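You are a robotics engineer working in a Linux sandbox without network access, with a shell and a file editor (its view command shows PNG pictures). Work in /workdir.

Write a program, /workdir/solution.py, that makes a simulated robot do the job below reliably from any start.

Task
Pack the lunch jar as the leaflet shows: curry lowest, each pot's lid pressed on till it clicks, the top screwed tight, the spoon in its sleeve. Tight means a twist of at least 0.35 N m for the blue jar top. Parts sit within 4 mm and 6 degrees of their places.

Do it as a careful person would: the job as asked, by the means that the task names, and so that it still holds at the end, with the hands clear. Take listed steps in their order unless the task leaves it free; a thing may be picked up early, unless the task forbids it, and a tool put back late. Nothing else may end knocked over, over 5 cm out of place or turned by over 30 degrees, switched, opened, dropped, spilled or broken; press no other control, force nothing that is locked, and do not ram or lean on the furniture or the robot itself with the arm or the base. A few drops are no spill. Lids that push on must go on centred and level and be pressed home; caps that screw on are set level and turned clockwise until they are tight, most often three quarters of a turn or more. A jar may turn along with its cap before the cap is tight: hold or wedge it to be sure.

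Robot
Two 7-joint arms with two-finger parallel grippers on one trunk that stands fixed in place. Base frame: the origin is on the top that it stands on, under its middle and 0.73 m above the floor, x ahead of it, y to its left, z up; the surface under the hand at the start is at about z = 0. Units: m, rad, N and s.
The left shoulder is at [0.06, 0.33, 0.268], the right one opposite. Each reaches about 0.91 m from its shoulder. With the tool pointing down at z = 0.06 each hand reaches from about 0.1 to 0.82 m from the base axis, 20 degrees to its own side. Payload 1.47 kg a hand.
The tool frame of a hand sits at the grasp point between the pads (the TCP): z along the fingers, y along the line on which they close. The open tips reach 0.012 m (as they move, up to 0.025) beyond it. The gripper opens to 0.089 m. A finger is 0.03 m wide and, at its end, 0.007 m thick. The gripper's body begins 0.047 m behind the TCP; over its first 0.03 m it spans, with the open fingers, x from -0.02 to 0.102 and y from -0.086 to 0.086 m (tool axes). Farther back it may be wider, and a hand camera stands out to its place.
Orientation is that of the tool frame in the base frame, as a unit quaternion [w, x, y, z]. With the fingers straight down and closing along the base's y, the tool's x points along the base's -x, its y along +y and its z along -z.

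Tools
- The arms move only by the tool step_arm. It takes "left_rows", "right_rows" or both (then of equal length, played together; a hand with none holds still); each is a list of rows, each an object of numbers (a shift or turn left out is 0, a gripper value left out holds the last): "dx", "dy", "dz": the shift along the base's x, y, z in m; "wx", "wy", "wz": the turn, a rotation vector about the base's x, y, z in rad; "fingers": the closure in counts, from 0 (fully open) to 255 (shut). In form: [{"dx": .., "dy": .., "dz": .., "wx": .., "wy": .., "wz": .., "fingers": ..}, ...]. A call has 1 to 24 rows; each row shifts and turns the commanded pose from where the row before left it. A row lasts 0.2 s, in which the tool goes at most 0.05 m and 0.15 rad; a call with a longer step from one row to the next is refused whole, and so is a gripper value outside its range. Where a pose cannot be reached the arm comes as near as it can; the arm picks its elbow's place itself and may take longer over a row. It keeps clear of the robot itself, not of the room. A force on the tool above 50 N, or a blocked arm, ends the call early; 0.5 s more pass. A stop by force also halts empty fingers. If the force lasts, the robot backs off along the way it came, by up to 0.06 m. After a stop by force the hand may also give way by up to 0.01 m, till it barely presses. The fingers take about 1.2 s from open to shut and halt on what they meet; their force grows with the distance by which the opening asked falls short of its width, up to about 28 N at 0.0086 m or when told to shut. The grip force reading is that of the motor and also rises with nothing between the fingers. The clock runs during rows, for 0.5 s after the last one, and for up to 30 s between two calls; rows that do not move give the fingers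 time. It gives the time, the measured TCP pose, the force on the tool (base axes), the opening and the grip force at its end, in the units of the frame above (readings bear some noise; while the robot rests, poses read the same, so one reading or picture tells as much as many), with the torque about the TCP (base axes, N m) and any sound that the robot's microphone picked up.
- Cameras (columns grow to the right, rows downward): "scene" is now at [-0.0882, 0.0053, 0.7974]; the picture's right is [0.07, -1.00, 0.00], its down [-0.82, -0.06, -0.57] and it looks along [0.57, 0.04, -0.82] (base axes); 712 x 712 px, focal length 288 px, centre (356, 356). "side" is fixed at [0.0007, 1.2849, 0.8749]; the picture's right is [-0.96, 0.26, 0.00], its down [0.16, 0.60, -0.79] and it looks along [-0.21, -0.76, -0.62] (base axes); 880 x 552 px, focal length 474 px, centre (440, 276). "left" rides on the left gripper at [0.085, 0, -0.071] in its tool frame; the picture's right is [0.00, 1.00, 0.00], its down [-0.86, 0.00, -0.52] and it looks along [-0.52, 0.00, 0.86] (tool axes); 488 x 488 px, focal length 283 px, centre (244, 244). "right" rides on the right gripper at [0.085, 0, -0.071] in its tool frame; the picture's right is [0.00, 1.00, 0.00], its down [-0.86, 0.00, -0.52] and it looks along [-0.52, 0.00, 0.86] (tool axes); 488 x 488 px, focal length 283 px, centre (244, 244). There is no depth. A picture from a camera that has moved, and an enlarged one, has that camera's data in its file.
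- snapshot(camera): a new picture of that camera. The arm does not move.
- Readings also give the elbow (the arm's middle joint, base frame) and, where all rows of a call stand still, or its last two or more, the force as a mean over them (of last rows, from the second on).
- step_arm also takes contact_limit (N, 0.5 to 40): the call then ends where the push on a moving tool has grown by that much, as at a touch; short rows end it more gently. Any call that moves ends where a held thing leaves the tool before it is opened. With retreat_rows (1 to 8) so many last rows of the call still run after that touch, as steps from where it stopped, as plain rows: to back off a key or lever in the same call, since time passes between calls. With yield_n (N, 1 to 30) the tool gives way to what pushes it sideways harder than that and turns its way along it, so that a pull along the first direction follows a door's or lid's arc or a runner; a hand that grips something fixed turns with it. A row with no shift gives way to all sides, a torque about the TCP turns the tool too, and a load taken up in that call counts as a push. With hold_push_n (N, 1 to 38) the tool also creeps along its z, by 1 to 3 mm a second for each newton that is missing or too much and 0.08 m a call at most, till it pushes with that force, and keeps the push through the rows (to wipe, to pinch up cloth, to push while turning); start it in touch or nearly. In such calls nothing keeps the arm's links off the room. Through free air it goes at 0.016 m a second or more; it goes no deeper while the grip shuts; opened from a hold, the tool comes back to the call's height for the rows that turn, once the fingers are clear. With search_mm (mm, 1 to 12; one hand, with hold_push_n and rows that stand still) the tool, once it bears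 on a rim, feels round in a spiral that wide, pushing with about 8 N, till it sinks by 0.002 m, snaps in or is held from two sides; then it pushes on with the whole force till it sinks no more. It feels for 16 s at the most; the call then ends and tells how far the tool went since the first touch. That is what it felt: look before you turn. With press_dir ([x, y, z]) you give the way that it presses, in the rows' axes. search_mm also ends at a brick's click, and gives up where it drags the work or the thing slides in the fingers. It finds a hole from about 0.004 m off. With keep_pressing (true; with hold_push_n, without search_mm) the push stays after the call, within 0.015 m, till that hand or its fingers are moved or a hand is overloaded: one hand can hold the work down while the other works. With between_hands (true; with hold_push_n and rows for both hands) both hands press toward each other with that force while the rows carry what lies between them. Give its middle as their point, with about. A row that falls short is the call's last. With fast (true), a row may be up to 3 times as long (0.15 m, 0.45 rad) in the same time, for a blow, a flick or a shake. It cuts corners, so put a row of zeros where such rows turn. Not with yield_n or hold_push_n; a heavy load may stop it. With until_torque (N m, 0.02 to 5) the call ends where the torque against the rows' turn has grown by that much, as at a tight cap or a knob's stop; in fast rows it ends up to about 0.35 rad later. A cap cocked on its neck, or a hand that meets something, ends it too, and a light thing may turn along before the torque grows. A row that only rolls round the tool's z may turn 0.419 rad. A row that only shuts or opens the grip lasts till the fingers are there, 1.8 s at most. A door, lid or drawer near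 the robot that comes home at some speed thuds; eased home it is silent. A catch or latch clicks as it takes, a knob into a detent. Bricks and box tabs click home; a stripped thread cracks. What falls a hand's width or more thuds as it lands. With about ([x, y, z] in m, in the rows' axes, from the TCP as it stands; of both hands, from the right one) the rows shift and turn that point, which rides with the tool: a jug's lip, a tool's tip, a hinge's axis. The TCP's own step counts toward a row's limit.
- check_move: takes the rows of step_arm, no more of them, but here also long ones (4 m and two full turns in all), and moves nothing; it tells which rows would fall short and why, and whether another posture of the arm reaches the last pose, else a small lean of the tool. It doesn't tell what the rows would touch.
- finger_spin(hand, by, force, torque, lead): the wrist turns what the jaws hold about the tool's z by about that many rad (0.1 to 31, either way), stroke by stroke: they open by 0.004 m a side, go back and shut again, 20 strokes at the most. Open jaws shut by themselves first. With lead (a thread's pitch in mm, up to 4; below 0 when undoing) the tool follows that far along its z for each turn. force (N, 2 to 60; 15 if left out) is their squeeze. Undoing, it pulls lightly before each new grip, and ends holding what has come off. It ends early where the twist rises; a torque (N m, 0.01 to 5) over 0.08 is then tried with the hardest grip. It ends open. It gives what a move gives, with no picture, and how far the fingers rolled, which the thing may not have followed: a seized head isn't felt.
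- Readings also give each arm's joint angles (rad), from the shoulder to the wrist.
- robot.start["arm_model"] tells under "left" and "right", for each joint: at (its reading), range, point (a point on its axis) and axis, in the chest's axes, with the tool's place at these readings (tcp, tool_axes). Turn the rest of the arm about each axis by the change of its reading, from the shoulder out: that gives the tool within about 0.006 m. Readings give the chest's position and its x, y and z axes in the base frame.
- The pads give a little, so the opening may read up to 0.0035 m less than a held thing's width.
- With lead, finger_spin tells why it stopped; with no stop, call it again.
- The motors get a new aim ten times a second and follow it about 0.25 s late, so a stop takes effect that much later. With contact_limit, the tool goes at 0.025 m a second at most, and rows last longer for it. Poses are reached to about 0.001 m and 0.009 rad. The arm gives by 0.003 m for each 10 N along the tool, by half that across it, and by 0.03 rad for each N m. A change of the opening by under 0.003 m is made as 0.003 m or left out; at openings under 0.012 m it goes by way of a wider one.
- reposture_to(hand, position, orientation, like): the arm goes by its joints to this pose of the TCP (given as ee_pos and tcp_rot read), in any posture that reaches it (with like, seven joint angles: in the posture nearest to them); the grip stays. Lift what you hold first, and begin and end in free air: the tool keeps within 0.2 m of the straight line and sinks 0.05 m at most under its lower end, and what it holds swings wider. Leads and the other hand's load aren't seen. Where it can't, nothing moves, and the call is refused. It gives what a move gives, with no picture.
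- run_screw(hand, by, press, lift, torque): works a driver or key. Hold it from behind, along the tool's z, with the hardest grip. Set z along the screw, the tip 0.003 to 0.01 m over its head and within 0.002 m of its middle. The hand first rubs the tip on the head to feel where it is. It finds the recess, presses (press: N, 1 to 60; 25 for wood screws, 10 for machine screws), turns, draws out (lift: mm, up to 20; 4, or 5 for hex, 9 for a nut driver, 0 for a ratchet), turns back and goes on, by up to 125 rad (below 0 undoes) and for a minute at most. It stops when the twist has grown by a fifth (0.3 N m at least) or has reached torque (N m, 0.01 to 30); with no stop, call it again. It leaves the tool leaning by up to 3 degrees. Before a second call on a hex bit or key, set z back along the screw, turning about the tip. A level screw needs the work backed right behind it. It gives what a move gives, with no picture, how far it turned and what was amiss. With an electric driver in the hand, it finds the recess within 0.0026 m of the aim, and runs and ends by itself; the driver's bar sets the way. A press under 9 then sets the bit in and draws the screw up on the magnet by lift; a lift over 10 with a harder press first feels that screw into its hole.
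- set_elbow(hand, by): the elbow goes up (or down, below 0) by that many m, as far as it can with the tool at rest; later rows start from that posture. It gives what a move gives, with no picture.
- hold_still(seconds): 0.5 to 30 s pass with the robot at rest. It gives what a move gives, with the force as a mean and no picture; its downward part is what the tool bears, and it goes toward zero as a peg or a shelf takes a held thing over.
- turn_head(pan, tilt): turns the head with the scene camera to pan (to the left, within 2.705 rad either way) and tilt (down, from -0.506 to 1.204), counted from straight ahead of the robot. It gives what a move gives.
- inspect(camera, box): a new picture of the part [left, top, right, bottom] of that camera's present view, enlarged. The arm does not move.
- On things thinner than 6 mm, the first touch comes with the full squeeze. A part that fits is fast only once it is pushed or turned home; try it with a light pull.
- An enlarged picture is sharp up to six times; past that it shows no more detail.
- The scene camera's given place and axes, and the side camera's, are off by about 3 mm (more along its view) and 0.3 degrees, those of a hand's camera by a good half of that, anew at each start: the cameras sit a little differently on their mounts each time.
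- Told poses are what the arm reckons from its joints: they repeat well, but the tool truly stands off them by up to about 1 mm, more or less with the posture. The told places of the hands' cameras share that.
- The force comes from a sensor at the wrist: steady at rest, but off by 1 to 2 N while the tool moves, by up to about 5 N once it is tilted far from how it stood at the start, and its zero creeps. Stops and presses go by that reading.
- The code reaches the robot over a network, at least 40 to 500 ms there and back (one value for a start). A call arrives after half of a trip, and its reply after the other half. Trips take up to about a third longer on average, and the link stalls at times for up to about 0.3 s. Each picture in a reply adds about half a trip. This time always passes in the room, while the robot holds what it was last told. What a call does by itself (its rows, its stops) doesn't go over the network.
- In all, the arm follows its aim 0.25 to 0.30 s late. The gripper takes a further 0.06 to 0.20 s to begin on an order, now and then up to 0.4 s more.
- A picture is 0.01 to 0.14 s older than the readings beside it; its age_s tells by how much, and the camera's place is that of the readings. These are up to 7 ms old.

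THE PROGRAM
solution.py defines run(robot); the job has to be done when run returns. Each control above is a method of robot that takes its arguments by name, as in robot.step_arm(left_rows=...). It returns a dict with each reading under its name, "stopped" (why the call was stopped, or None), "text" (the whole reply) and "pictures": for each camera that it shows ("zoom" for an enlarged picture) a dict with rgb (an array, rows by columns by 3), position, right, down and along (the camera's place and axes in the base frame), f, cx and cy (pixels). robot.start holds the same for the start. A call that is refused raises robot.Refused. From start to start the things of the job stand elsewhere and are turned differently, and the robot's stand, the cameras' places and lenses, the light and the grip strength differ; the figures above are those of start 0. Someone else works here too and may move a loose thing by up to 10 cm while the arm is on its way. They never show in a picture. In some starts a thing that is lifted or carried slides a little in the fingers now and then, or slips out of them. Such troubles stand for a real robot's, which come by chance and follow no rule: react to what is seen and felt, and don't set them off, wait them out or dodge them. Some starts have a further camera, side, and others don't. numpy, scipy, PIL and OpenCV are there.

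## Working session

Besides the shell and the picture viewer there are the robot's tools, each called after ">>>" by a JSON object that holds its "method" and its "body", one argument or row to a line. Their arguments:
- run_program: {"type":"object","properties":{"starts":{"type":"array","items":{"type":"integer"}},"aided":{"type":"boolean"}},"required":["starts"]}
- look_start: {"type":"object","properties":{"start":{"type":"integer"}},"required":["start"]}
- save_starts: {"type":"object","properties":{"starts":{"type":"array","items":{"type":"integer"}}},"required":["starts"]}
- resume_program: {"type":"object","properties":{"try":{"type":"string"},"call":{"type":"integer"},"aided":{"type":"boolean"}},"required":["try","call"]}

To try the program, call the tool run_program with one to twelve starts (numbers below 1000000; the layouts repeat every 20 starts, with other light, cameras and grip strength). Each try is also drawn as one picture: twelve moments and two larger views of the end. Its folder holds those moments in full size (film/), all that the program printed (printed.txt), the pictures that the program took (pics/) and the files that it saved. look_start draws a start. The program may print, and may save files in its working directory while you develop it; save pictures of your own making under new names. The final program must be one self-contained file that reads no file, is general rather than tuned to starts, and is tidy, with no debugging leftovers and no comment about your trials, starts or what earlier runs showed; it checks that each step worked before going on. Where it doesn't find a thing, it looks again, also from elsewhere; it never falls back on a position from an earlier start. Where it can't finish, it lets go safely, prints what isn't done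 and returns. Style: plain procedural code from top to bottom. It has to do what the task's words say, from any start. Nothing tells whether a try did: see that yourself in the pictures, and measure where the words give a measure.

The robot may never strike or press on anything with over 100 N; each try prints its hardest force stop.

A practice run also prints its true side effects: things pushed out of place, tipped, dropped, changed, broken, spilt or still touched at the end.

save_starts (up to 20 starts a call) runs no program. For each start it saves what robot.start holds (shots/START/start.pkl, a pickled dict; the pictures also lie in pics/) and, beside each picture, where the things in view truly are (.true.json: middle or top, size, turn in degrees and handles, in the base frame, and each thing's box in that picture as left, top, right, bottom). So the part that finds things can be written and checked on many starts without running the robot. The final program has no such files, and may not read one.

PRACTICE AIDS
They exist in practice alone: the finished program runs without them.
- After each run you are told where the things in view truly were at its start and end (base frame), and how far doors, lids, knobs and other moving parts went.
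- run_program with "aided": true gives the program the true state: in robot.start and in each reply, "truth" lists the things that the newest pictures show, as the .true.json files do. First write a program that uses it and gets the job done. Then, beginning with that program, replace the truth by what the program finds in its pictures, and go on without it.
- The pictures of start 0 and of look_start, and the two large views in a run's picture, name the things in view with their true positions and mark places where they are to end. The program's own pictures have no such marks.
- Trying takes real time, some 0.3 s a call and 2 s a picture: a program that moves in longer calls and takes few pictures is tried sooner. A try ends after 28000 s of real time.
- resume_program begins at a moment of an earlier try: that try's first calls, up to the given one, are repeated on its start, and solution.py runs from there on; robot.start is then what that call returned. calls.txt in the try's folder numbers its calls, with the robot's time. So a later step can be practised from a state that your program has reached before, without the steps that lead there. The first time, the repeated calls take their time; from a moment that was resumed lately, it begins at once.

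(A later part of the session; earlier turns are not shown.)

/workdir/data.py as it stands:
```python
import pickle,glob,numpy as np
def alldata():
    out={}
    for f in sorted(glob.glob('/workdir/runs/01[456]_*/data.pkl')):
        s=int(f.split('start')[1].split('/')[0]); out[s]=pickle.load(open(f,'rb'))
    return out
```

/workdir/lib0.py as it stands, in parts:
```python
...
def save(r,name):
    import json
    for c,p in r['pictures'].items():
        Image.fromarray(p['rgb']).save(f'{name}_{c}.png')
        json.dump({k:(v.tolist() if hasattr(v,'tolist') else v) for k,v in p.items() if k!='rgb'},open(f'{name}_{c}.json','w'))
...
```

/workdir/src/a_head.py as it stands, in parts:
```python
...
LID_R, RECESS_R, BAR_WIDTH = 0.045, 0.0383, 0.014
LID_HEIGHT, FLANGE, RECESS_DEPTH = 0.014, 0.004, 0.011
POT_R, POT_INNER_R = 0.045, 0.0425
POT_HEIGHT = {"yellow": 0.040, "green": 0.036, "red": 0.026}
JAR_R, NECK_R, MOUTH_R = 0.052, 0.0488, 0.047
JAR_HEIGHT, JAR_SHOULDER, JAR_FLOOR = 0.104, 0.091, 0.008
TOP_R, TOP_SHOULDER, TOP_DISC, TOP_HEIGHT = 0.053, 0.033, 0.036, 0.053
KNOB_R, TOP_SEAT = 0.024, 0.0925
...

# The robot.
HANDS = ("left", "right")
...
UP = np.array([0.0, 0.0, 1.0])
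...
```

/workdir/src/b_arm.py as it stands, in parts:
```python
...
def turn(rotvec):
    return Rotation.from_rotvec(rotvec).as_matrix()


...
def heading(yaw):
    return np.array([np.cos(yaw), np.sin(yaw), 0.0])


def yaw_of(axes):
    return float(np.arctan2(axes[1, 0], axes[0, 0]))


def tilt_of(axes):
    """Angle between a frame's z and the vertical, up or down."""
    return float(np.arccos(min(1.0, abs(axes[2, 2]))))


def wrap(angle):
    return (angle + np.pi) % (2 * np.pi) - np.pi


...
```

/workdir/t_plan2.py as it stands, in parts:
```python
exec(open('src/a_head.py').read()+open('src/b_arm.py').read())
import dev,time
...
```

View /workdir/pics/h1.png

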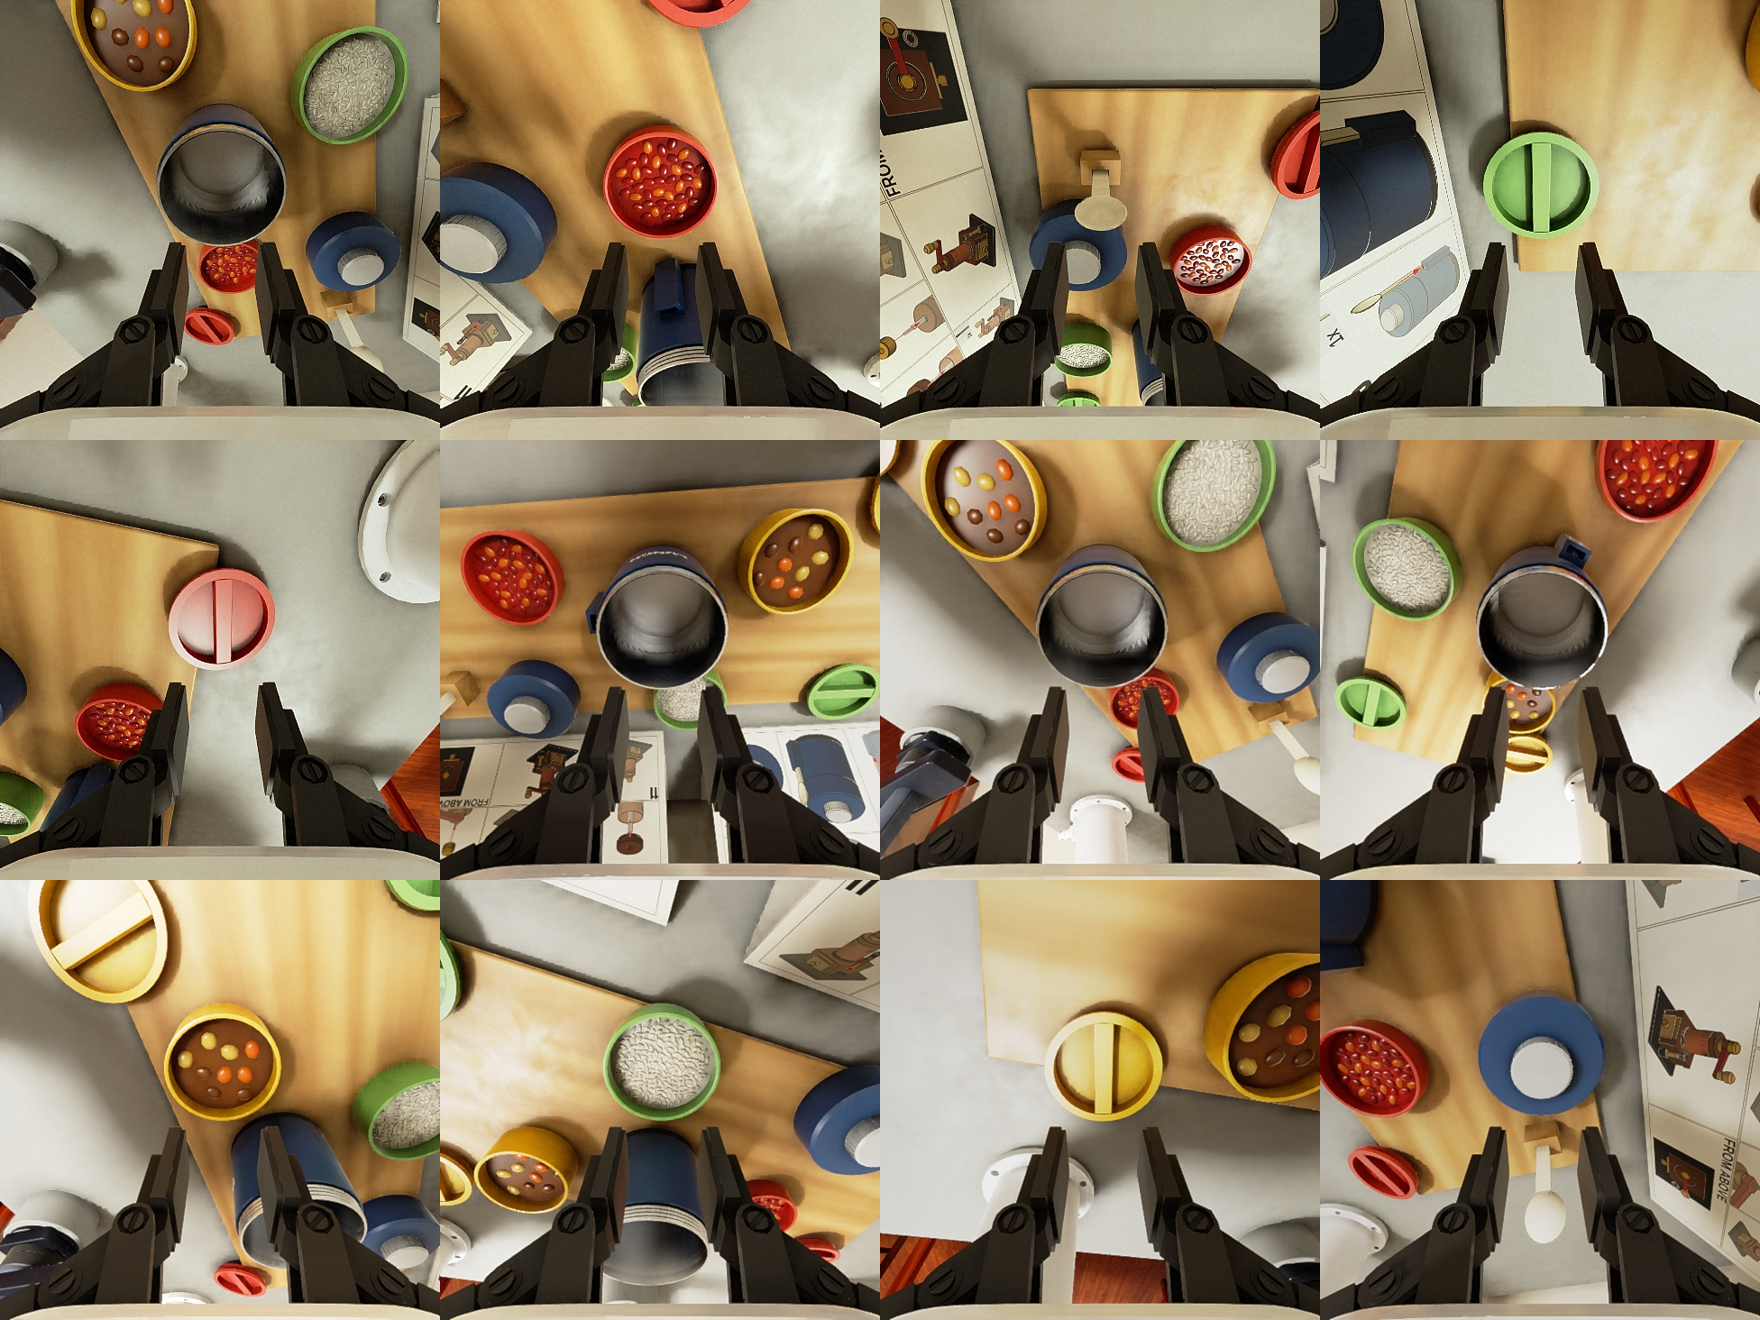

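```bash
cd /workdir && cat > src/d_see.py <<'EOF'


# ---------------------------------------------------------------- shapes

def ring(radius, z, facing, count=48):
    """Edge points on a circle: place, direction, and the side it shows from (1 out, -1 in, 0 any)."""
    out = np.array([heading(a) for a in np.linspace(0, 2 * np.pi, count, endpoint=False)])
    return np.stack([out * radius + UP * z, np.cross(UP, out), out * facing], 1)


def line(first, last, facing=(0, 0, 0), count=12):
    first, last = np.array(first), np.array(last)
    return np.array([[point, last - first, facing] for point in np.linspace(first, last, count)])


def both_sides(edges):
    return np.concatenate([edges, edges * [1, -1, 1]])


def round_edges(name):
    """The edges of a thing that look the same however it is turned, from the middle of its foot."""
    colour, _, kind = name.rpartition(" ")
    if kind == "lid":
        rings = [(LID_R, LID_HEIGHT, -1), (LID_R, LID_HEIGHT - FLANGE, 1), (RECESS_R, LID_HEIGHT, 0)]
    elif kind == "pot":
        rings = [(POT_R, POT_HEIGHT[colour], -1), (POT_INNER_R, POT_HEIGHT[colour] - 0.001, 1), (POT_R, 0, 1)]
    elif kind == "top":
        rings = [(TOP_R, TOP_SHOULDER, -1), (TOP_R, 0, 1), (KNOB_R, TOP_HEIGHT, 0)]
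    else:
        rings = [(NECK_R, JAR_HEIGHT, -1), (MOUTH_R, JAR_HEIGHT, 1), (JAR_R, 0, 1)]
    return np.concatenate([ring(*each) for each in rings])


def bar_edges():
    return both_sides(line((-0.033, BAR_WIDTH / 2, LID_HEIGHT), (0.033, BAR_WIDTH / 2, LID_HEIGHT), count=20))


# ---------------------------------------------------------------- pictures

def project(view, points):
    offset = points - view["position"]
    depth = np.maximum(offset @ view["along"], 1e-3)
    return np.stack([view["cx"] + view["f"] * (offset @ view["right"]) / depth,
                     view["cy"] + view["f"] * (offset @ view["down"]) / depth], -1)


def sample(image, pixels):
    """An image's values at rows of pixel places; zero outside it."""
    places = (pixels - 0.5).astype(np.float32)
    return cv2.remap(image, places, None, cv2.INTER_LINEAR)


def prepare(picture, blur=0.8):
    """A picture with its edges (a structure tensor of even contrast) and a plane that marks what is in view."""
    view = {key: np.array(picture[key], float) for key in ("position", "right", "down", "along", "f", "cx", "cy")}
    rgb = np.asarray(picture["rgb"])[..., :3].astype(np.float32)
    level = np.log(cv2.GaussianBlur(rgb, (0, 0), blur) + 25)
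    du, dv = cv2.Sobel(level, cv2.CV_32F, 1, 0) / 8, cv2.Sobel(level, cv2.CV_32F, 0, 1) / 8
    tensor = np.stack([(du * du).sum(2), (du * dv).sum(2), (dv * dv).sum(2)], 2)
    energy = cv2.GaussianBlur(tensor[..., 0] + tensor[..., 2], (0, 0), 3 * blur) + (0.03 / blur) ** 2
    view["edges"] = np.dstack([tensor / energy[..., None], np.ones_like(energy)])
    view["rgb"] = rgb
    return view


def edge_score(views, edges, positions, axes):
    """How well a shape's edges lie on those of the pictures, for each of many poses."""
    points, tangents, facing = (edges[:, k] @ np.swapaxes(axes, -1, -2) for k in range(3))
    points = points + positions[:, None]
    found, counted = 0.0, 0.1 * len(edges)
    for view in views:
        pixels = project(view, points)
        du, dv = np.moveaxis(project(view, points + 1e-4 * tangents) - pixels, -1, 0)
        uu, uv, vv, seen = np.moveaxis(sample(view["edges"], pixels), -1, 0)
        along = (du * du * uu + 2 * du * dv * uv + dv * dv * vv) / (du * du + dv * dv + 1e-18)
        weight = seen * (((view["position"] - points) * facing).sum(-1) >= 0)
        found = found + (weight * np.sqrt(np.maximum(0, uu + vv - 5 * along))).sum(1)
        counted = counted + weight.sum(1)
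    return found / counted


def search(views, edges, pose, moves, count):
    """The best pose on a grid of up to count steps of each move (a shift and a turn, six numbers)."""
    steps = np.stack(np.meshgrid(*[np.arange(-count, count + 1)] * len(moves)), -1).reshape(-1, len(moves))
    changes = steps @ np.array(moves)
    positions, axes = pose["position"] + changes[:, :3], turn(changes[:, 3:]) @ pose["axes"]
    scores = edge_score(views, edges, positions, axes) - 1e-6 * np.abs(steps).sum(1)
    best = int(np.argmax(scores))
    return {"position": positions[best], "axes": axes[best], "score": float(scores[best])}


def refine(views, edges, pose, moves):
    """Climb to the nearest best pose in ever smaller steps."""
    for scale in (1, 0.5, 0.25, 0.1):
        for _ in range(12):
            before, pose = pose, search(views, edges, pose, scale * np.array(moves), 1)
            if np.array_equal(before["position"], pose["position"]) and np.allclose(before["axes"], pose["axes"]):
                break
    return pose
EOF
cat > vt.py <<'EOF'
import numpy as np, time, sys, cv2
from PIL import Image
from data import alldata
src=''.join(open('/workdir/src/'+f).read() for f in ('a_head.py','b_arm.py','c_move.py','d_see.py'))
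exec(src)
np.set_printoptions(precision=4,suppress=True,linewidth=170)
NAME={'yellow pot lid':'yellow lid','green pot lid':'green lid','red pot lid':'red lid','yellow curry pot':'yellow pot','green rice pot':'green pot','red relish pot':'red pot','lunch jar':'jar','blue jar top':'top','lunch spoon':'spoon','beech board':'board'}
def tpose(t):
    ya=np.radians(t['yaw']); p=np.array([*t['centre'][:2],0.012])
    if t['name']=='lunch jar': p=p-0.007*heading(ya)
    return {'position':p,'axes':turn(UP*ya)}
def draw(view,items,zoom=3,pad=25,size=None):
    P=[]
    for edges,pose in items:
        pts=edges[:,0]@pose['axes'].T+pose['position']; sh=((view['position']-pts)*(edges[:,2]@pose['axes'].T)).sum(-1)>=0
        P.append(project(view,pts[sh]))
    P=np.concatenate(P); c=(P.min(0)+P.max(0))/2; h=(P.max(0)-P.min(0)).max()/2+pad
    size=size or int(2*h*zoom); z=size/(2*h)
    M=np.array([[z,0,-(c[0]-h)*z+0.5*z-0.5],[0,z,-(c[1]-h)*z+0.5*z-0.5]])
    im=cv2.warpAffine(view['rgb'].clip(0,255).astype('u1'),M,(size,size),flags=cv2.INTER_CUBIC)
    for p in P:
        q=((p-c+h)*z-0.5)*16; cv2.circle(im,(int(q[0]),int(q[1])),22,(255,0,255),-1,cv2.LINE_AA,4)
    return im
def sheet(fn,ims,cols=4):
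    sz=ims[0].shape[0]; sw=ims[0].shape[1]; rows=(len(ims)+cols-1)//cols; W=Image.new('RGB',(cols*sw,rows*sz))
    for k,i in enumerate(ims): W.paste(Image.fromarray(i),((k%cols)*sw,(k//cols)*sz))
    W.save(fn)
E6=np.eye(6)
EOF
cat > t1.py <<'EOF'
from vt import *
A=alldata(); R=[]; ims={}
for s,D in A.items():
    for d in D[2:]:
        n=NAME[d['tag']]
        if n=='spoon': continue
        t=d['truth'][d['tag']]; tp=tpose(t); v=prepare(d['pic']); t0=time.time()
        e=round_edges(n); p=search([v],e,tp,E6[:2]*0.001,12)
        if 'lid' in n:
            e=np.concatenate([e,bar_edges()]); p=search([v],e,p,E6[5:]*0.04,40)
            p=refine([v],e,p,[E6[0]*.001,E6[1]*.001,E6[2]*.002,E6[3]*.04,E6[4]*.04,E6[5]*.02])
        else: p=refine([v],e,p,[E6[0]*.001,E6[1]*.001,E6[2]*.002])
        err=(p['position']-tp['position'])@d['pose'][1]*1000
        R.append((s,d['hand'],n,p['score'],err,np.degrees(tilt_of(p['axes'])),t['tilt'],np.degrees(wrap(2*(yaw_of(p['axes'])-yaw_of(tp['axes'])))/2),time.time()-t0))
        if s in(102,9): ims.setdefault(s,[]).append(draw(v,[(e,p)],size=440,pad=10))
for r in R:
    if r[0] in (102,9,111): print(r[0],r[1],r[2],'%.2f'%r[3],r[4].round(1),'tilt %.1f %d yaw %.1f t %.2f'%r[5:])
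# residual after per-run per-hand mean of jar
import collections
res=collections.defaultdict(list); sc=collections.defaultdict(list)
for s in A:
    for h in ('left','right'):
        m=np.mean([r[4] for r in R if r[:3]==(s,h,'jar')],0)
        for r in R:
            if r[:2]==(s,h) and r[6]==0: res[r[2]].append(np.r_[r[4]-m,r[5],r[7]]); sc[r[2]].append(r[3])
for n in res: print(n,len(res[n]),'mean',np.mean(res[n],0).round(2),'sd',np.std(res[n],0).round(2),'max',np.abs(res[n]).max(0).round(1),'score',np.percentile(sc[n],[0,50,100]).round(2))
sheet('pics/f1.png',ims[102][2:14])
EOF
python t1.py
```

```text
9 left jar 0.95 [-0.6 -0.3 -1. ] tilt 0.0 0 yaw 0.0 t 0.01
9 left jar 0.92 [-0.8  1.5 -0.3] tilt 0.0 0 yaw 0.0 t 0.01
9 left jar 1.01 [-2.9  1.1  6. ] tilt 0.0 0 yaw 0.0 t 0.01
9 left red pot 0.87 [ 0.2 -0.9  6.4] tilt 0.0 0 yaw 0.0 t 0.01
9 left yellow lid 0.92 [-0.7  1.7  1.5] tilt 1.2 0 yaw -0.3 t 0.08
9 left green lid 1.00 [-0.8  1.   2.2] tilt 0.6 0 yaw 0.3 t 0.08
9 left red lid 1.02 [-0.9  1.1  2.6] tilt 1.0 0 yaw 1.0 t 0.11
9 right jar 0.86 [ 5.7 -0.8  2. ] tilt 0.0 0 yaw 0.0 t 0.01
9 right jar 0.82 [0.5 0.4 1.8] tilt 0.0 0 yaw 0.0 t 0.01
9 right jar 0.79 [5.9 0.6 2.4] tilt 0.0 0 yaw 0.0 t 0.01
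9 right yellow pot 1.01 [-1.2  0.3  4.5] tilt 0.0 0 yaw 0.0 t 0.01
9 right green pot 0.66 [ 3.5 -0.5 -1. ] tilt 0.0 0 yaw 0.0 t 0.01
9 right top 1.11 [0.7 0.6 3.3] tilt 0.0 0 yaw 0.0 t 0.01
102 left jar 1.04 [0.4 1.1 5.2] tilt 0.0 0 yaw 0.0 t 0.01
102 left jar 0.86 [0.3 0.8 0.3] tilt 0.0 0 yaw 0.0 t 0.01
102 left jar 1.06 [0.3 0.5 5.2] tilt 0.0 0 yaw 0.0 t 0.01
102 left red pot 0.85 [ 1.8 -0.3  5. ] tilt 0.0 0 yaw 0.0 t 0.01
102 left green lid 1.26 [0.2 1.2 1.7] tilt 0.4 0 yaw -0.3 t 0.09
102 left red lid 1.11 [ 1.  -0.8  4.1] tilt 14.0 14 yaw -0.6 t 0.20
102 right jar 0.86 [ 5.4  1.6 -2.8] tilt 0.0 0 yaw 0.0 t 0.01
102 right jar 0.95 [-0.   1.5  3.3] tilt 0.0 0 yaw 0.0 t 0.01
102 right jar 0.76 [ 5.   1.7 -2.5] tilt 0.0 0 yaw 0.0 t 0.01
102 right yellow pot 1.02 [-0.9  1.5  0.2] tilt 0.0 0 yaw 0.0 t 0.01
102 right green pot 0.90 [ 0.1  1.4 -1.4] tilt 0.0 0 yaw 0.0 t 0.01
102 right yellow lid 1.23 [-0.5  1.7 -0. ] tilt 1.1 0 yaw 0.1 t 0.11
102 right top 1.12 [ 0.5  1.3 -0.4] tilt 0.0 0 yaw 0.0 t 0.01
111 left jar 0.82 [ 6.2 -1.4 -2. ] tilt 0.0 0 yaw 0.0 t 0.01
111 left jar 0.81 [ 6.2 -0.9 -2.2] tilt 0.0 0 yaw 0.0 t 0.01
111 left jar 0.93 [-0.4 -1.7  5.4] tilt 0.0 0 yaw 0.0 t 0.01
111 left red pot 0.85 [ 2.7 -3.4  5.1] tilt 0.0 0 yaw 0.0 t 0.01
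111 left green lid 0.92 [ 1.  -0.4  0. ] tilt 0.9 0 yaw -0.4 t 0.10
111 left red lid 0.84 [ 6.2 -0.  -0.2] tilt 9.3 14 yaw 1.2 t 0.15
111 right jar 0.89 [5.6 0.6 2.7] tilt 0.0 0 yaw 0.0 t 0.01
111 right jar 0.80 [4.9 0.3 2.4] tilt 0.0 0 yaw 0.0 t 0.01
111 right jar 0.85 [5.2 1.  2.7] tilt 0.0 0 yaw 0.0 t 0.01
111 right yellow pot 0.98 [-1.2 -0.2  5.8] tilt 0.0 0 yaw 0.0 t 0.01
111 right green pot 0.75 [ 2.8 -0.1  2. ] tilt 0.0 0 yaw 0.0 t 0.01
111 right top 1.21 [0.7 1.  4.5] tilt 0.0 0 yaw 0.0 t 0.01
jar 132 mean [-0.  0.  0.  0.  0.] sd [1.87 0.76 1.94 0.   0.  ] max [4.7 2.9 5.3 0.  0. ] score [0.71 0.92 1.1 ]
red pot 22 mean [-0.46 -0.69  2.99  0.    0.  ] sd [2.09 1.02 3.86 0.   0.  ] max [ 4.8  2.  10.4  0.   0. ] score [0.79 0.85 1.03]
yellow pot 22 mean [-3.27  0.09  1.12  0.    0.  ] sd [2.09 0.73 2.61 0.   0.  ] max [6.4 1.7 6.4 0.  0. ] score [0.81 0.97 1.08]
green pot 22 mean [-1.89  0.17  0.37  0.    0.  ] sd [2.12 0.84 2.56 0.   0.  ] max [5.2 2.2 5.9 0.  0. ] score [0.66 0.87 0.98]
yellow lid 18 mean [-1.92 -0.01 -0.12  0.9   0.06] sd [1.94 0.56 1.97 0.35 0.58] max [4.7 1.  6.2 1.4 1.9] score [0.92 1.27 1.37]
green lid 20 mean [-1.22  0.23 -0.81  0.73 -0.11] sd [1.57 0.6  2.18 0.4  0.32] max [4.  1.4 4.7 1.7 0.7] score [0.92 1.27 1.35]
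top 22 mean [-1.57  0.12 -0.19  0.    0.  ] sd [2.04 0.56 2.59 0.   0.  ] max [4.5 1.2 6.4 0.  0. ] score [1.08 1.16 1.21]
red lid 16 mean [-0.74  0.16 -1.49  1.06  0.07] sd [1.61 0.58 2.72 0.47 0.41] max [4.8 1.1 5.5 1.9 1. ] score [0.96 1.24 1.33]
```

View /workdir/pics/f1.png

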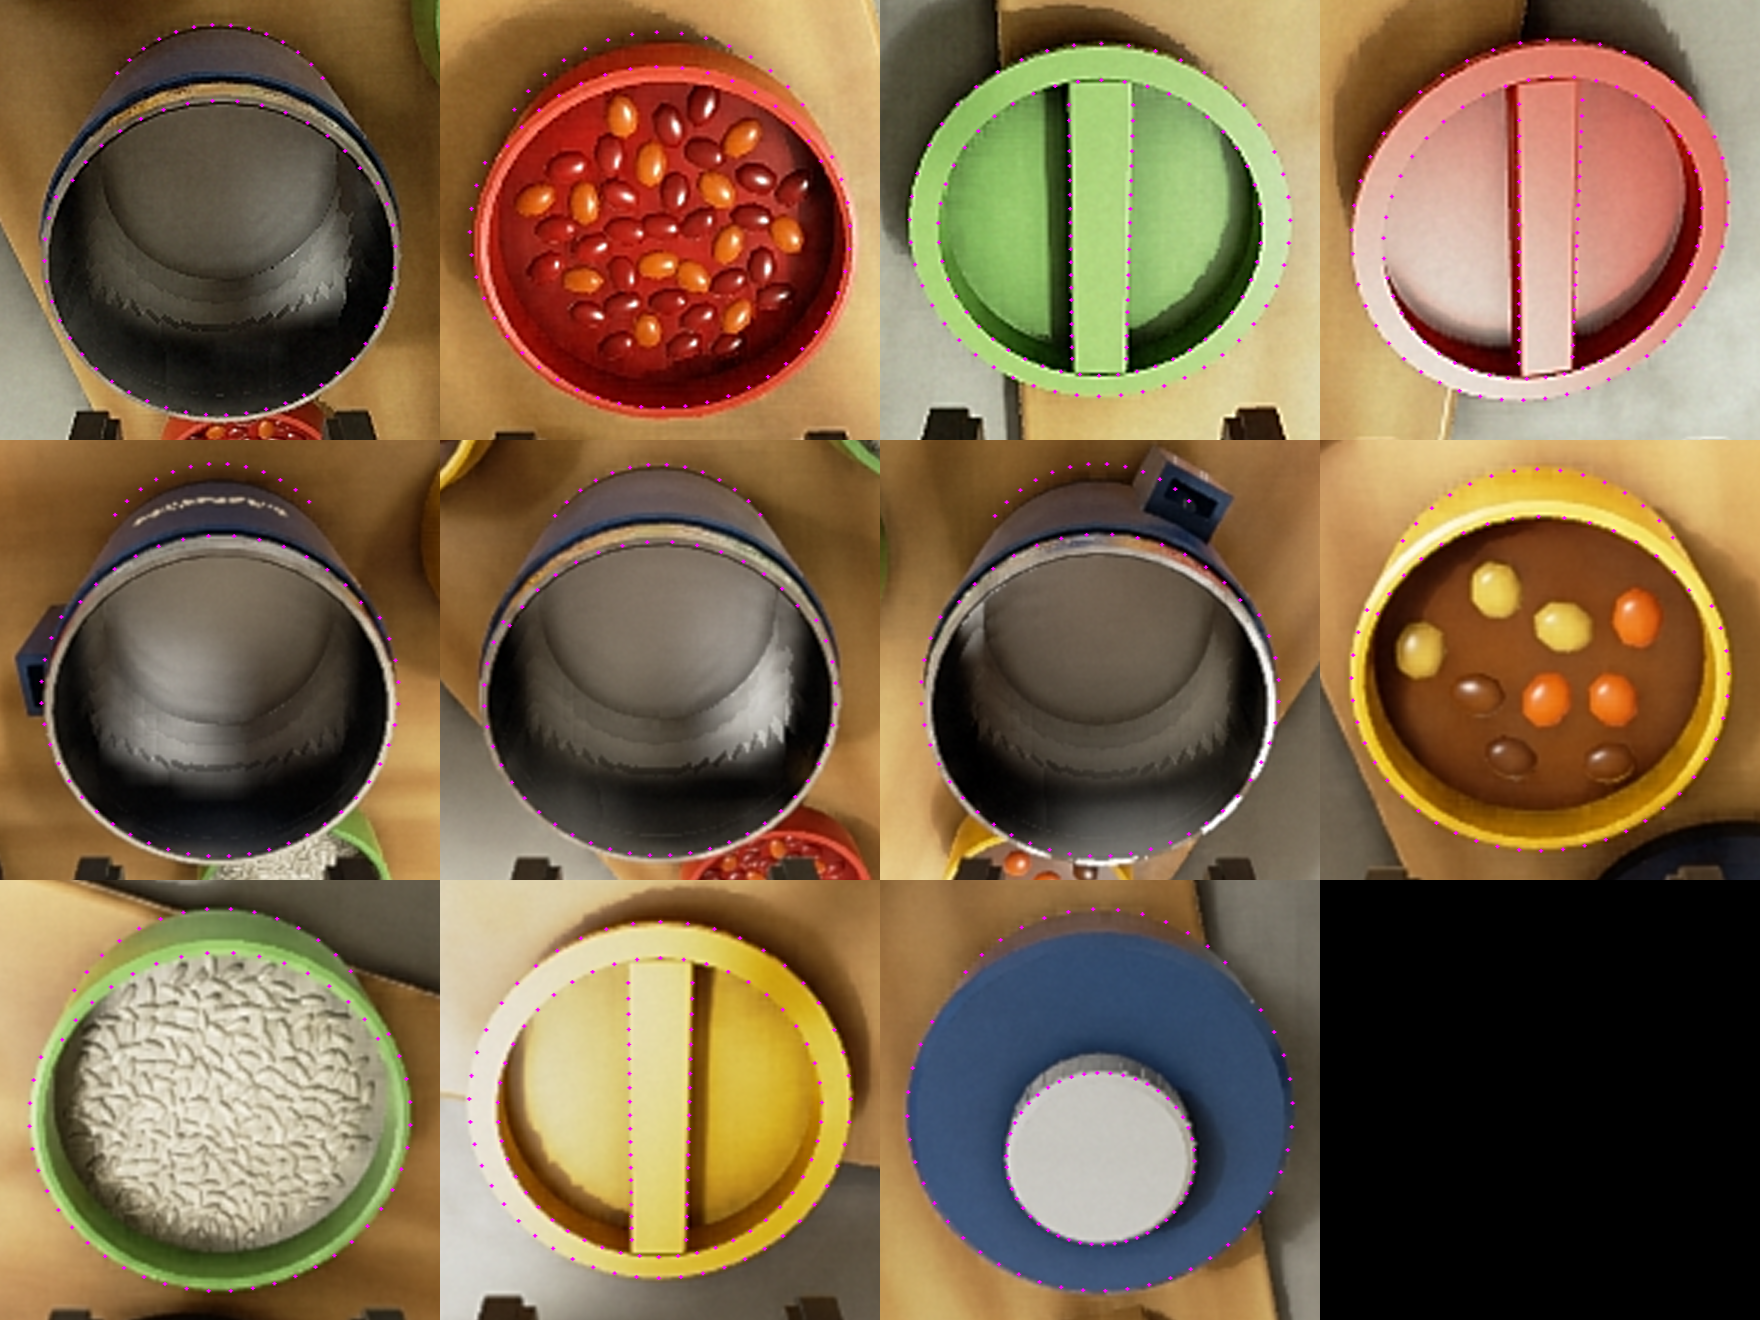

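```bash
cd /workdir && cat > t2.py <<'EOF'
# radial profiles around true poses (shift from lid/top fits)
from vt import *
import matplotlib; matplotlib.use('Agg'); import matplotlib.pyplot as plt
A=alldata(); P={}
for s,D in A.items():
    for h in HANDS:
        S=[]
        for d in D[2:]:
            n=NAME[d['tag']]; t=d['truth'][d['tag']]
            if d['hand']!=h or t['tilt'] or not('lid' in n or n=='top'): continue
            tp=tpose(t); v=prepare(d['pic']); e=round_edges(n)
            if 'lid' in n: e=np.concatenate([e,bar_edges()])
            p=refine([v],e,search([v],e,tp,E6[:2]*0.001,5),[E6[0]*.001,E6[1]*.001,E6[2]*.002])
            S.append((p['position']-tp['position'])@d['pose'][1])
        if not S: continue
        m=np.mean(S,0)
        for d in D[2:]:
            n=NAME[d['tag']]; t=d['truth'][d['tag']]
            if d['hand']!=h or t['tilt'] or n=='spoon': continue
            tp=tpose(t); v=prepare(d['pic']); c=tp['position']+d['pose'][1]@m
            z={'jar':.104,'top':.033}.get(n) or (0.014 if 'lid' in n else POT_HEIGHT[n.split()[0]])
            a0=np.arctan2(*(v['position']-c)[1::-1]); r=np.arange(0.032,0.075,0.0002)
            for side,da in (('near',0),('side',np.pi/2),('far',np.pi)):
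                pts=np.array([c+UP*z+r[:,None]*heading(a0+da+x) for x in np.linspace(-.15,.15,7)])
                P.setdefault((n,side),[]).append(np.log(sample(v['rgb'],project(v,pts))+25).mean(0))
names=['jar','yellow pot','green pot','red pot','top','yellow lid']
fig,ax=plt.subplots(len(names),3,figsize=(18,17))
for i,n in enumerate(names):
    for j,side in enumerate(('near','side','far')):
        X=np.array(P[n,side]); 
        for c,col in enumerate('rgb'):
            ax[i,j].plot(r*1000,X[:,:,c].mean(0),col,lw=2)
            ax[i,j].plot(r*1000,X[::max(1,len(X)//5),:,c].T,col,lw=.3)
        ax[i,j].set_title(n+' '+side); ax[i,j].grid(); ax[i,j].set_xticks(range(32,76,2))
        if side!='near': ax[i,j].set_xlim(34,58)
plt.tight_layout(); plt.savefig('pics/prof.png',dpi=90)
EOF
python t2.py
```

```text
Traceback (most recent call last):
  File "/workdir/t2.py", line 3, in <module>
    import matplotlib; matplotlib.use('Agg'); import matplotlib.pyplot as plt
    ^^^^^^^^^^^^^^^^^
ModuleNotFoundError: No module named 'matplotlib'
```

View /workdir/pics/prof.png

```text
The path /workdir/pics/prof.png does not exist. Please provide a valid path.
```

```bash
cd /workdir && python - <<'EOF'
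s=open('t2.py').read()
s=s.replace("import matplotlib; matplotlib.use('Agg'); import matplotlib.pyplot as plt\n","")
s=s[:s.index("fig,ax=")]+'''
W=np.full((len(names)*260,1500,3),255,'u1')
for i,n in enumerate(names):
    for j,side in enumerate(('near','side','far')):
        X=np.array(P[n,side]); x0=(0,700,1100)[j]; lo,hi=(32,75) if j==0 else (34,58); k=(r*1000>=lo)&(r*1000<=hi)
        px=lambda rr:x0+(rr-lo)*16
        for g in range(lo,hi,2):
            cv2.line(W,(int(px(g)),i*260+15),(int(px(g)),i*260+240),(220,220,220)); cv2.putText(W,str(g),(int(px(g))-7,i*260+252),0,.35,(0,0,0))
        for c,col in enumerate(((255,0,0),(0,160,0),(0,0,255))):
            cv2.polylines(W,[np.c_[px(r[k]*1000),i*260+240-(X[:,k,c].mean(0)-3.3)*95].astype('i4')],False,col,2,cv2.LINE_AA)
        cv2.putText(W,n+' '+side,(x0+5,i*260+14),0,.5,(0,0,0))
Image.fromarray(W).save('pics/prof.png')
'''
open('t2.py','w').write(s)
EOF
python t2.py
```

```text
(no output)
```

View /workdir/pics/prof.png

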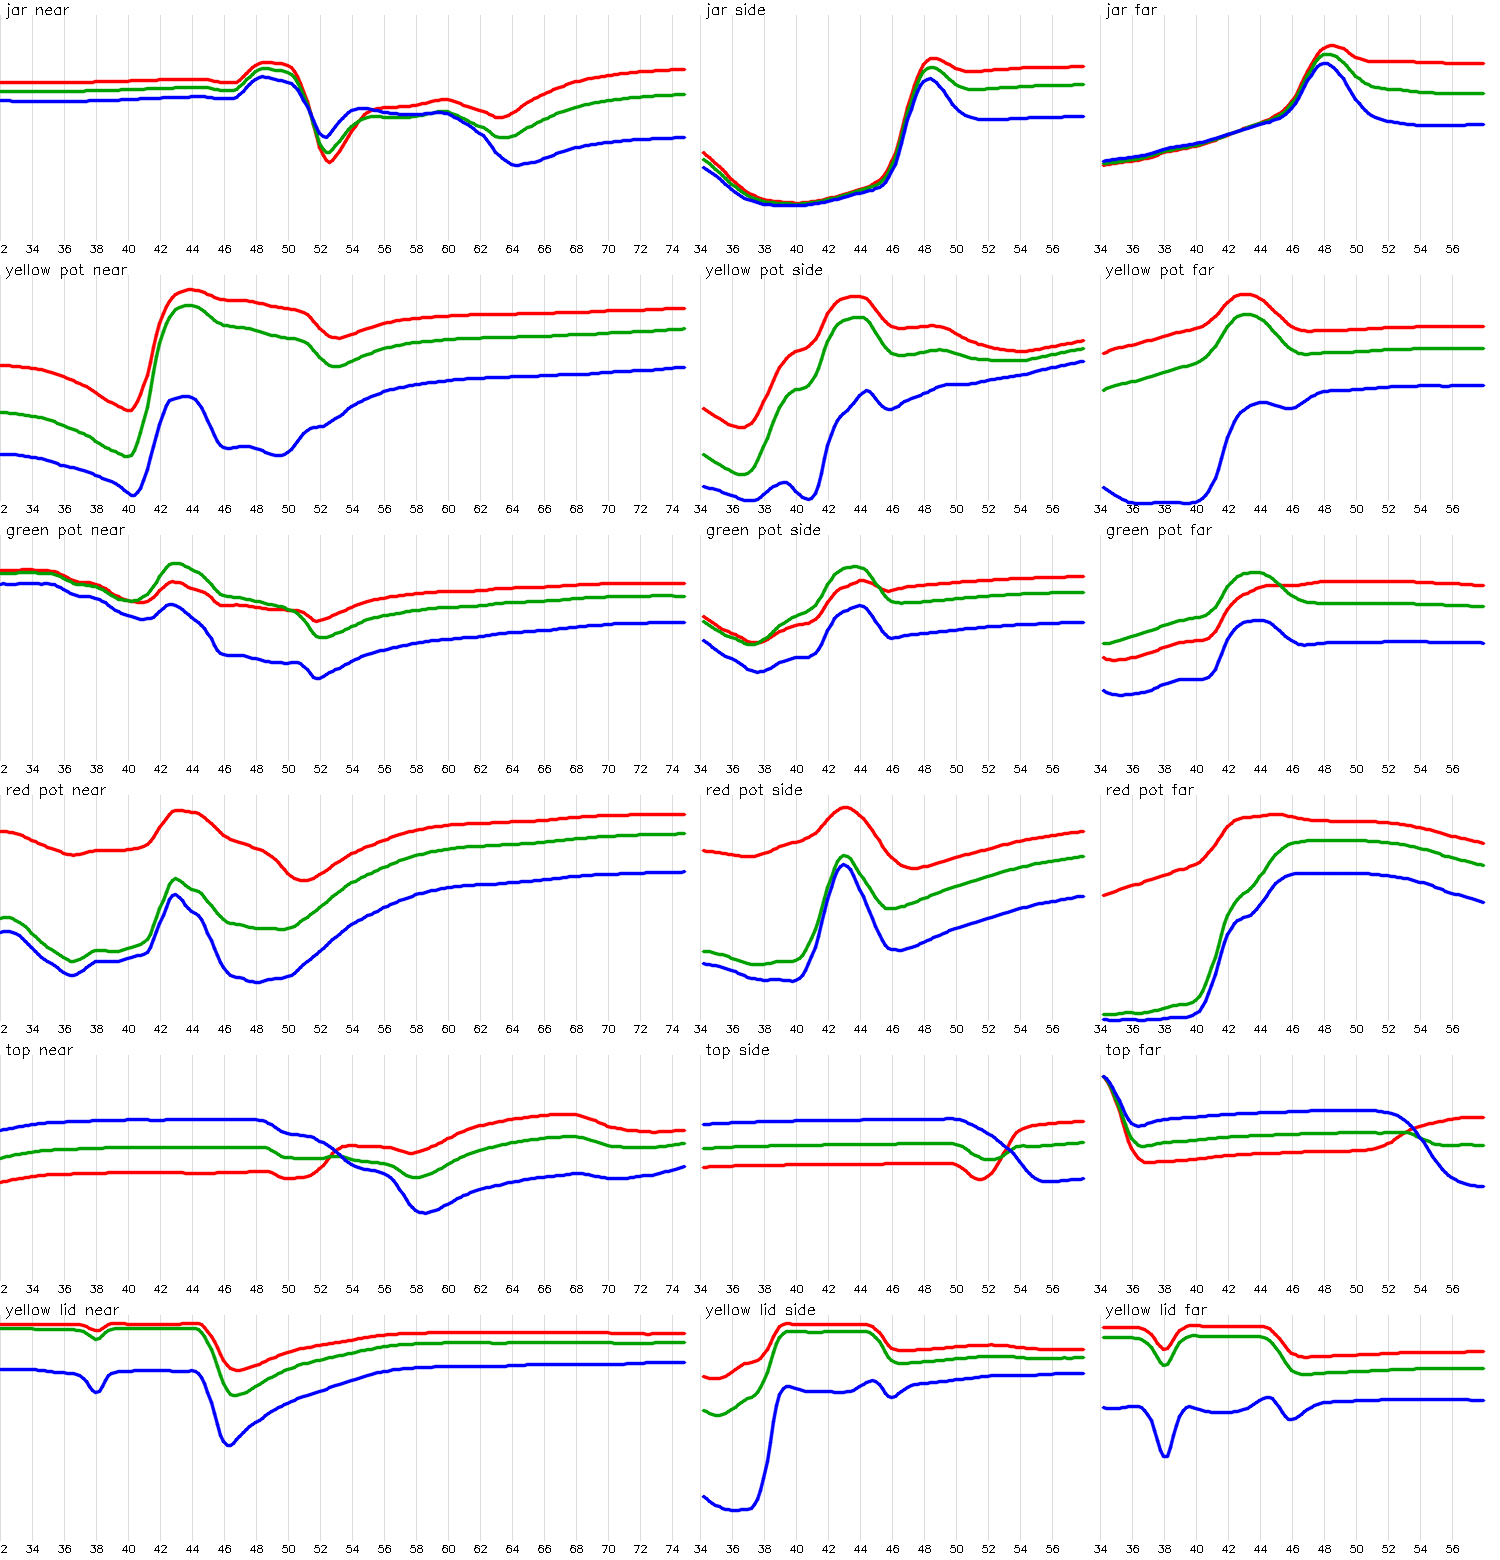

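```bash
cd /workdir && python - <<'EOF'
s=open('src/a_head.py').read()
s=s.replace("POT_R, POT_INNER_R = 0.045, 0.0425","POT_R, POT_INNER_R = 0.045, 0.0418")
s=s.replace("JAR_R, NECK_R, MOUTH_R = 0.052, 0.0488, 0.047","JAR_R, NECK_R, MOUTH_R = 0.052, 0.049, 0.047")
s=s.replace("# The robot.",'''# How colour changes across an edge, as a step in the logarithms of red, green and blue.
BRIGHT, ANY = np.array([0.58, 0.58, 0.58]), np.zeros(3)
HUE = {"yellow": np.array([0.5, 0.7, -0.5]), "green": np.array([-0.4, 0.85, 0.0]),
       "red": np.array([0.7, -0.5, -0.4]), "blue": np.array([-0.7, 0.0, 0.7]), "wood": np.array([0.7, 0.0, -0.7])}

# The robot.''')
open('src/a_head.py','w').write(s)
EOF
cat > src/d_see.py <<'EOF'


# ---------------------------------------------------------------- shapes
# An edge is a row of four vectors: a point, the edge's direction, the side that it shows
# from (zero: any) and the colour on its left less that on its right.

def ring(radius, z, facing, colour, count=48):
    """Edges round a circle, the inside on their left; facing 1 shows from outside, -1 from across."""
    out = np.array([heading(a) for a in np.linspace(0, 2 * np.pi, count, endpoint=False)])
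    return np.stack([out * radius + UP * z, np.cross(UP, out), out * facing, np.tile(colour, (count, 1))], 1)


def line(first, last, colour, facing=(0, 0, 0), count=12):
    first, last = np.array(first), np.array(last)
    return np.array([[point, last - first, facing, colour] for point in np.linspace(first, last, count)])


def both_sides(edges):
    """Edges together with their mirror image in y."""
    return np.concatenate([edges, edges * [[1, -1, 1], [-1, 1, -1], [1, -1, 1], [1, 1, 1]]])


def round_edges(name):
    """The edges of a thing that look the same however it is turned, from the middle of its foot."""
    colour, _, kind = name.rpartition(" ")
    hue = HUE[colour or "blue"]
    if kind == "lid":
        rings = [(LID_R, LID_HEIGHT, -1, hue), (LID_R, LID_HEIGHT, 1, BRIGHT), (RECESS_R, LID_HEIGHT, 0, -BRIGHT)]
    elif kind == "pot":
        top = POT_HEIGHT[colour]
        rings = [(POT_R, top, -1, hue), (POT_R, top, 1, BRIGHT), (POT_INNER_R, top, 0, -BRIGHT)]
    elif kind == "top":
        rings = [(TOP_R, TOP_SHOULDER, -1, hue), (TOP_R, 0, 1, hue), (KNOB_R, TOP_HEIGHT, 0, BRIGHT)]
    else:
        rings = [(NECK_R, JAR_HEIGHT, -1, (BRIGHT + hue) / 1.4), (MOUTH_R, JAR_HEIGHT, 0, -BRIGHT),
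                 (NECK_R, JAR_SHOULDER, 1, BRIGHT), (JAR_R, 0, 1, hue)]
    return np.concatenate([ring(*each) for each in rings])


def bar_edges():
    return both_sides(line((0.033, BAR_WIDTH / 2, LID_HEIGHT), (-0.033, BAR_WIDTH / 2, LID_HEIGHT), BRIGHT, count=20))


# ---------------------------------------------------------------- pictures

def project(view, points):
    offset = points - view["position"]
    depth = np.maximum(offset @ view["along"], 1e-3)
    return np.stack([view["cx"] + view["f"] * (offset @ view["right"]) / depth,
                     view["cy"] + view["f"] * (offset @ view["down"]) / depth], -1)


def sample(image, pixels):
    """An image's values at rows of pixel places; zero outside it."""
    return cv2.remap(image, (pixels - 0.5).astype(np.float32), None, cv2.INTER_LINEAR)


def prepare(picture, blur=0.8):
    """A picture with its colour gradients, evened out in contrast, and a plane that marks what is in view."""
    view = {key: np.array(picture[key], float) for key in ("position", "right", "down", "along", "f", "cx", "cy")}
    view["rgb"] = np.asarray(picture["rgb"])[..., :3].astype(np.float32)
    level = np.log(cv2.GaussianBlur(view["rgb"], (0, 0), blur) + 25)
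    du, dv = cv2.Sobel(level, cv2.CV_32F, 1, 0) / 8, cv2.Sobel(level, cv2.CV_32F, 0, 1) / 8
    energy = cv2.GaussianBlur((du * du + dv * dv).sum(2), (0, 0), 3 * blur) + (0.03 / blur) ** 2
    view["du"], view["dv"] = du / np.sqrt(energy)[..., None], dv / np.sqrt(energy)[..., None]
    view["seen"] = np.ones_like(energy)
    return view


def edge_score(views, edges, positions, axes):
    """How well a shape's edges lie on those of the pictures, for each of many poses."""
    points, tangents, facing = (edges[:, k] @ np.swapaxes(axes, -1, -2) for k in range(3))
    points = points + positions[:, None]
    found, counted = 0.0, 0.1 * len(edges)
    for view in views:
        pixels = project(view, points)
        way = project(view, points + 1e-4 * tangents) - pixels
        way /= np.linalg.norm(way, axis=-1, keepdims=True) + 1e-12
        du, dv = sample(view["du"], pixels), sample(view["dv"], pixels)
        across, along = du * way[..., 1:] - dv * way[..., :1], du * way[..., :1] + dv * way[..., 1:]
        strength = (0.5 * np.linalg.norm(across, axis=-1) + 0.5 * (across * edges[:, 3]).sum(-1)
                    - 0.5 * np.linalg.norm(along, axis=-1))
        weight = sample(view["seen"], pixels) * (((view["position"] - points) * facing).sum(-1) >= 0)
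        found, counted = found + (weight * strength).sum(1), counted + weight.sum(1)
    return found / counted


def search(views, edges, pose, moves, count):
    """The best pose on a grid of up to count steps of each move (a shift and a turn, six numbers)."""
    steps = np.stack(np.meshgrid(*[np.arange(-count, count + 1)] * len(moves)), -1).reshape(-1, len(moves))
    changes = steps @ np.array(moves)
    positions, axes = pose["position"] + changes[:, :3], turn(changes[:, 3:]) @ pose["axes"]
    scores = edge_score(views, edges, positions, axes) - 1e-6 * np.abs(steps).sum(1)
    best = int(np.argmax(scores))
    return {"position": positions[best], "axes": axes[best], "score": float(scores[best])}


def refine(views, edges, pose, moves):
    """Climb to the nearest best pose in ever smaller steps."""
    for scale in (1, 0.5, 0.25, 0.1):
        for _ in range(12):
            before, pose = pose, search(views, edges, pose, scale * np.array(moves), 1)
            if np.array_equal(before["position"], pose["position"]) and np.allclose(before["axes"], pose["axes"]):
                break
    return pose
EOF
python t1.py | tail -32
```

```text
102 left jar 0.96 [0.3 0.8 1.5] tilt 0.0 0 yaw 0.0 t 0.03
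102 left jar 0.96 [1.  0.7 0.8] tilt 0.0 0 yaw 0.0 t 0.03
102 left red pot 0.96 [0.3 1.1 2. ] tilt 0.0 0 yaw 0.0 t 0.02
102 left green lid 1.19 [0.2 1.2 2. ] tilt 0.8 0 yaw -0.2 t 0.25
102 left red lid 0.93 [ 1.2 -0.8  4. ] tilt 13.7 14 yaw -0.5 t 0.34
102 right jar 0.92 [ 0.7  1.7 -0.7] tilt 0.0 0 yaw 0.0 t 0.03
102 right jar 0.89 [ 0.6  1.6 -0.9] tilt 0.0 0 yaw 0.0 t 0.03
102 right jar 0.82 [ 0.3  1.7 -0.5] tilt 0.0 0 yaw 0.0 t 0.03
102 right yellow pot 1.00 [ 0.2  1.5 -0.2] tilt 0.0 0 yaw 0.0 t 0.02
102 right green pot 0.84 [ 0.2  1.3 -0.7] tilt 0.0 0 yaw 0.0 t 0.02
102 right yellow lid 1.11 [-0.4  1.6 -0.2] tilt 1.8 0 yaw 0.1 t 0.25
102 right top 1.06 [ 0.7  1.3 -0.6] tilt 0.0 0 yaw 0.0 t 0.02
111 left jar 0.83 [ 1.8 -1.9 -0.7] tilt 0.0 0 yaw 0.0 t 0.03
111 left jar 0.79 [ 1.3 -1.2 -0.2] tilt 0.0 0 yaw 0.0 t 0.03
111 left jar 0.82 [ 0.7 -1.2 -0.5] tilt 0.0 0 yaw 0.0 t 0.03
111 left red pot 0.85 [ 1.1 -1.7  2.5] tilt 0.0 0 yaw 0.0 t 0.02
111 left green lid 0.84 [ 0.8 -0.4  0.5] tilt 2.2 0 yaw 0.0 t 0.21
111 left red lid 0.64 [10.5  0.3 -5.5] tilt 6.7 14 yaw 0.8 t 0.54
111 right jar 0.97 [1.  0.8 5.2] tilt 0.0 0 yaw 0.0 t 0.03
111 right jar 0.96 [0.2 0.3 4.7] tilt 0.0 0 yaw 0.0 t 0.03
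111 right jar 0.93 [0.4 1.1 5.3] tilt 0.0 0 yaw 0.0 t 0.03
111 right yellow pot 0.99 [-0.1  0.1  5.2] tilt 0.0 0 yaw 0.0 t 0.02
111 right green pot 0.92 [0.  0.4 5. ] tilt 0.0 0 yaw 0.0 t 0.02
111 right top 1.11 [0.7 1.  4.7] tilt 0.0 0 yaw 0.0 t 0.02
jar 132 mean [-0.  0.  0.  0.  0.] sd [0.66 0.66 0.22 0.   0.  ] max [1.7 1.9 0.6 0.  0. ] score [0.72 0.9  1.05]
red pot 22 mean [-0.3  -0.06  1.38  0.    0.  ] sd [0.74 0.43 0.59 0.   0.  ] max [2.2 1.  3.  0.  0. ] score [0.85 0.92 1.01]
yellow pot 22 mean [-0.21  0.01  0.34  0.    0.  ] sd [0.6  0.54 0.25 0.   0.  ] max [1.5 1.3 0.7 0.  0. ] score [0.91 1.   1.06]
green pot 22 mean [-0.23  0.11  0.19  0.    0.  ] sd [0.69 0.62 0.3  0.   0.  ] max [1.4 1.5 1.2 0.  0. ] score [0.8  0.91 0.98]
yellow lid 18 mean [-0.26 -0.01  0.07  1.13 -0.1 ] sd [0.63 0.55 0.53 0.54 0.33] max [1.2 1.1 1.1 2.1 0.8] score [0.79 1.11 1.28]
green lid 20 mean [-0.2   0.24  0.22  1.01 -0.08] sd [0.68 0.58 0.56 0.56 0.3 ] max [1.5 1.2 1.2 2.2 0.7] score [0.84 1.16 1.22]
top 22 mean [ 0.5   0.13 -0.26  0.    0.  ] sd [0.67 0.54 0.53 0.   0.  ] max [1.6 1.3 1.1 0.  0. ] score [0.92 1.05 1.11]
red lid 16 mean [-0.44  0.21  0.53  1.29  0.12] sd [0.66 0.54 0.57 0.51 0.41] max [1.6 1.1 1.7 2.5 1. ] score [0.87 1.11 1.22]
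```

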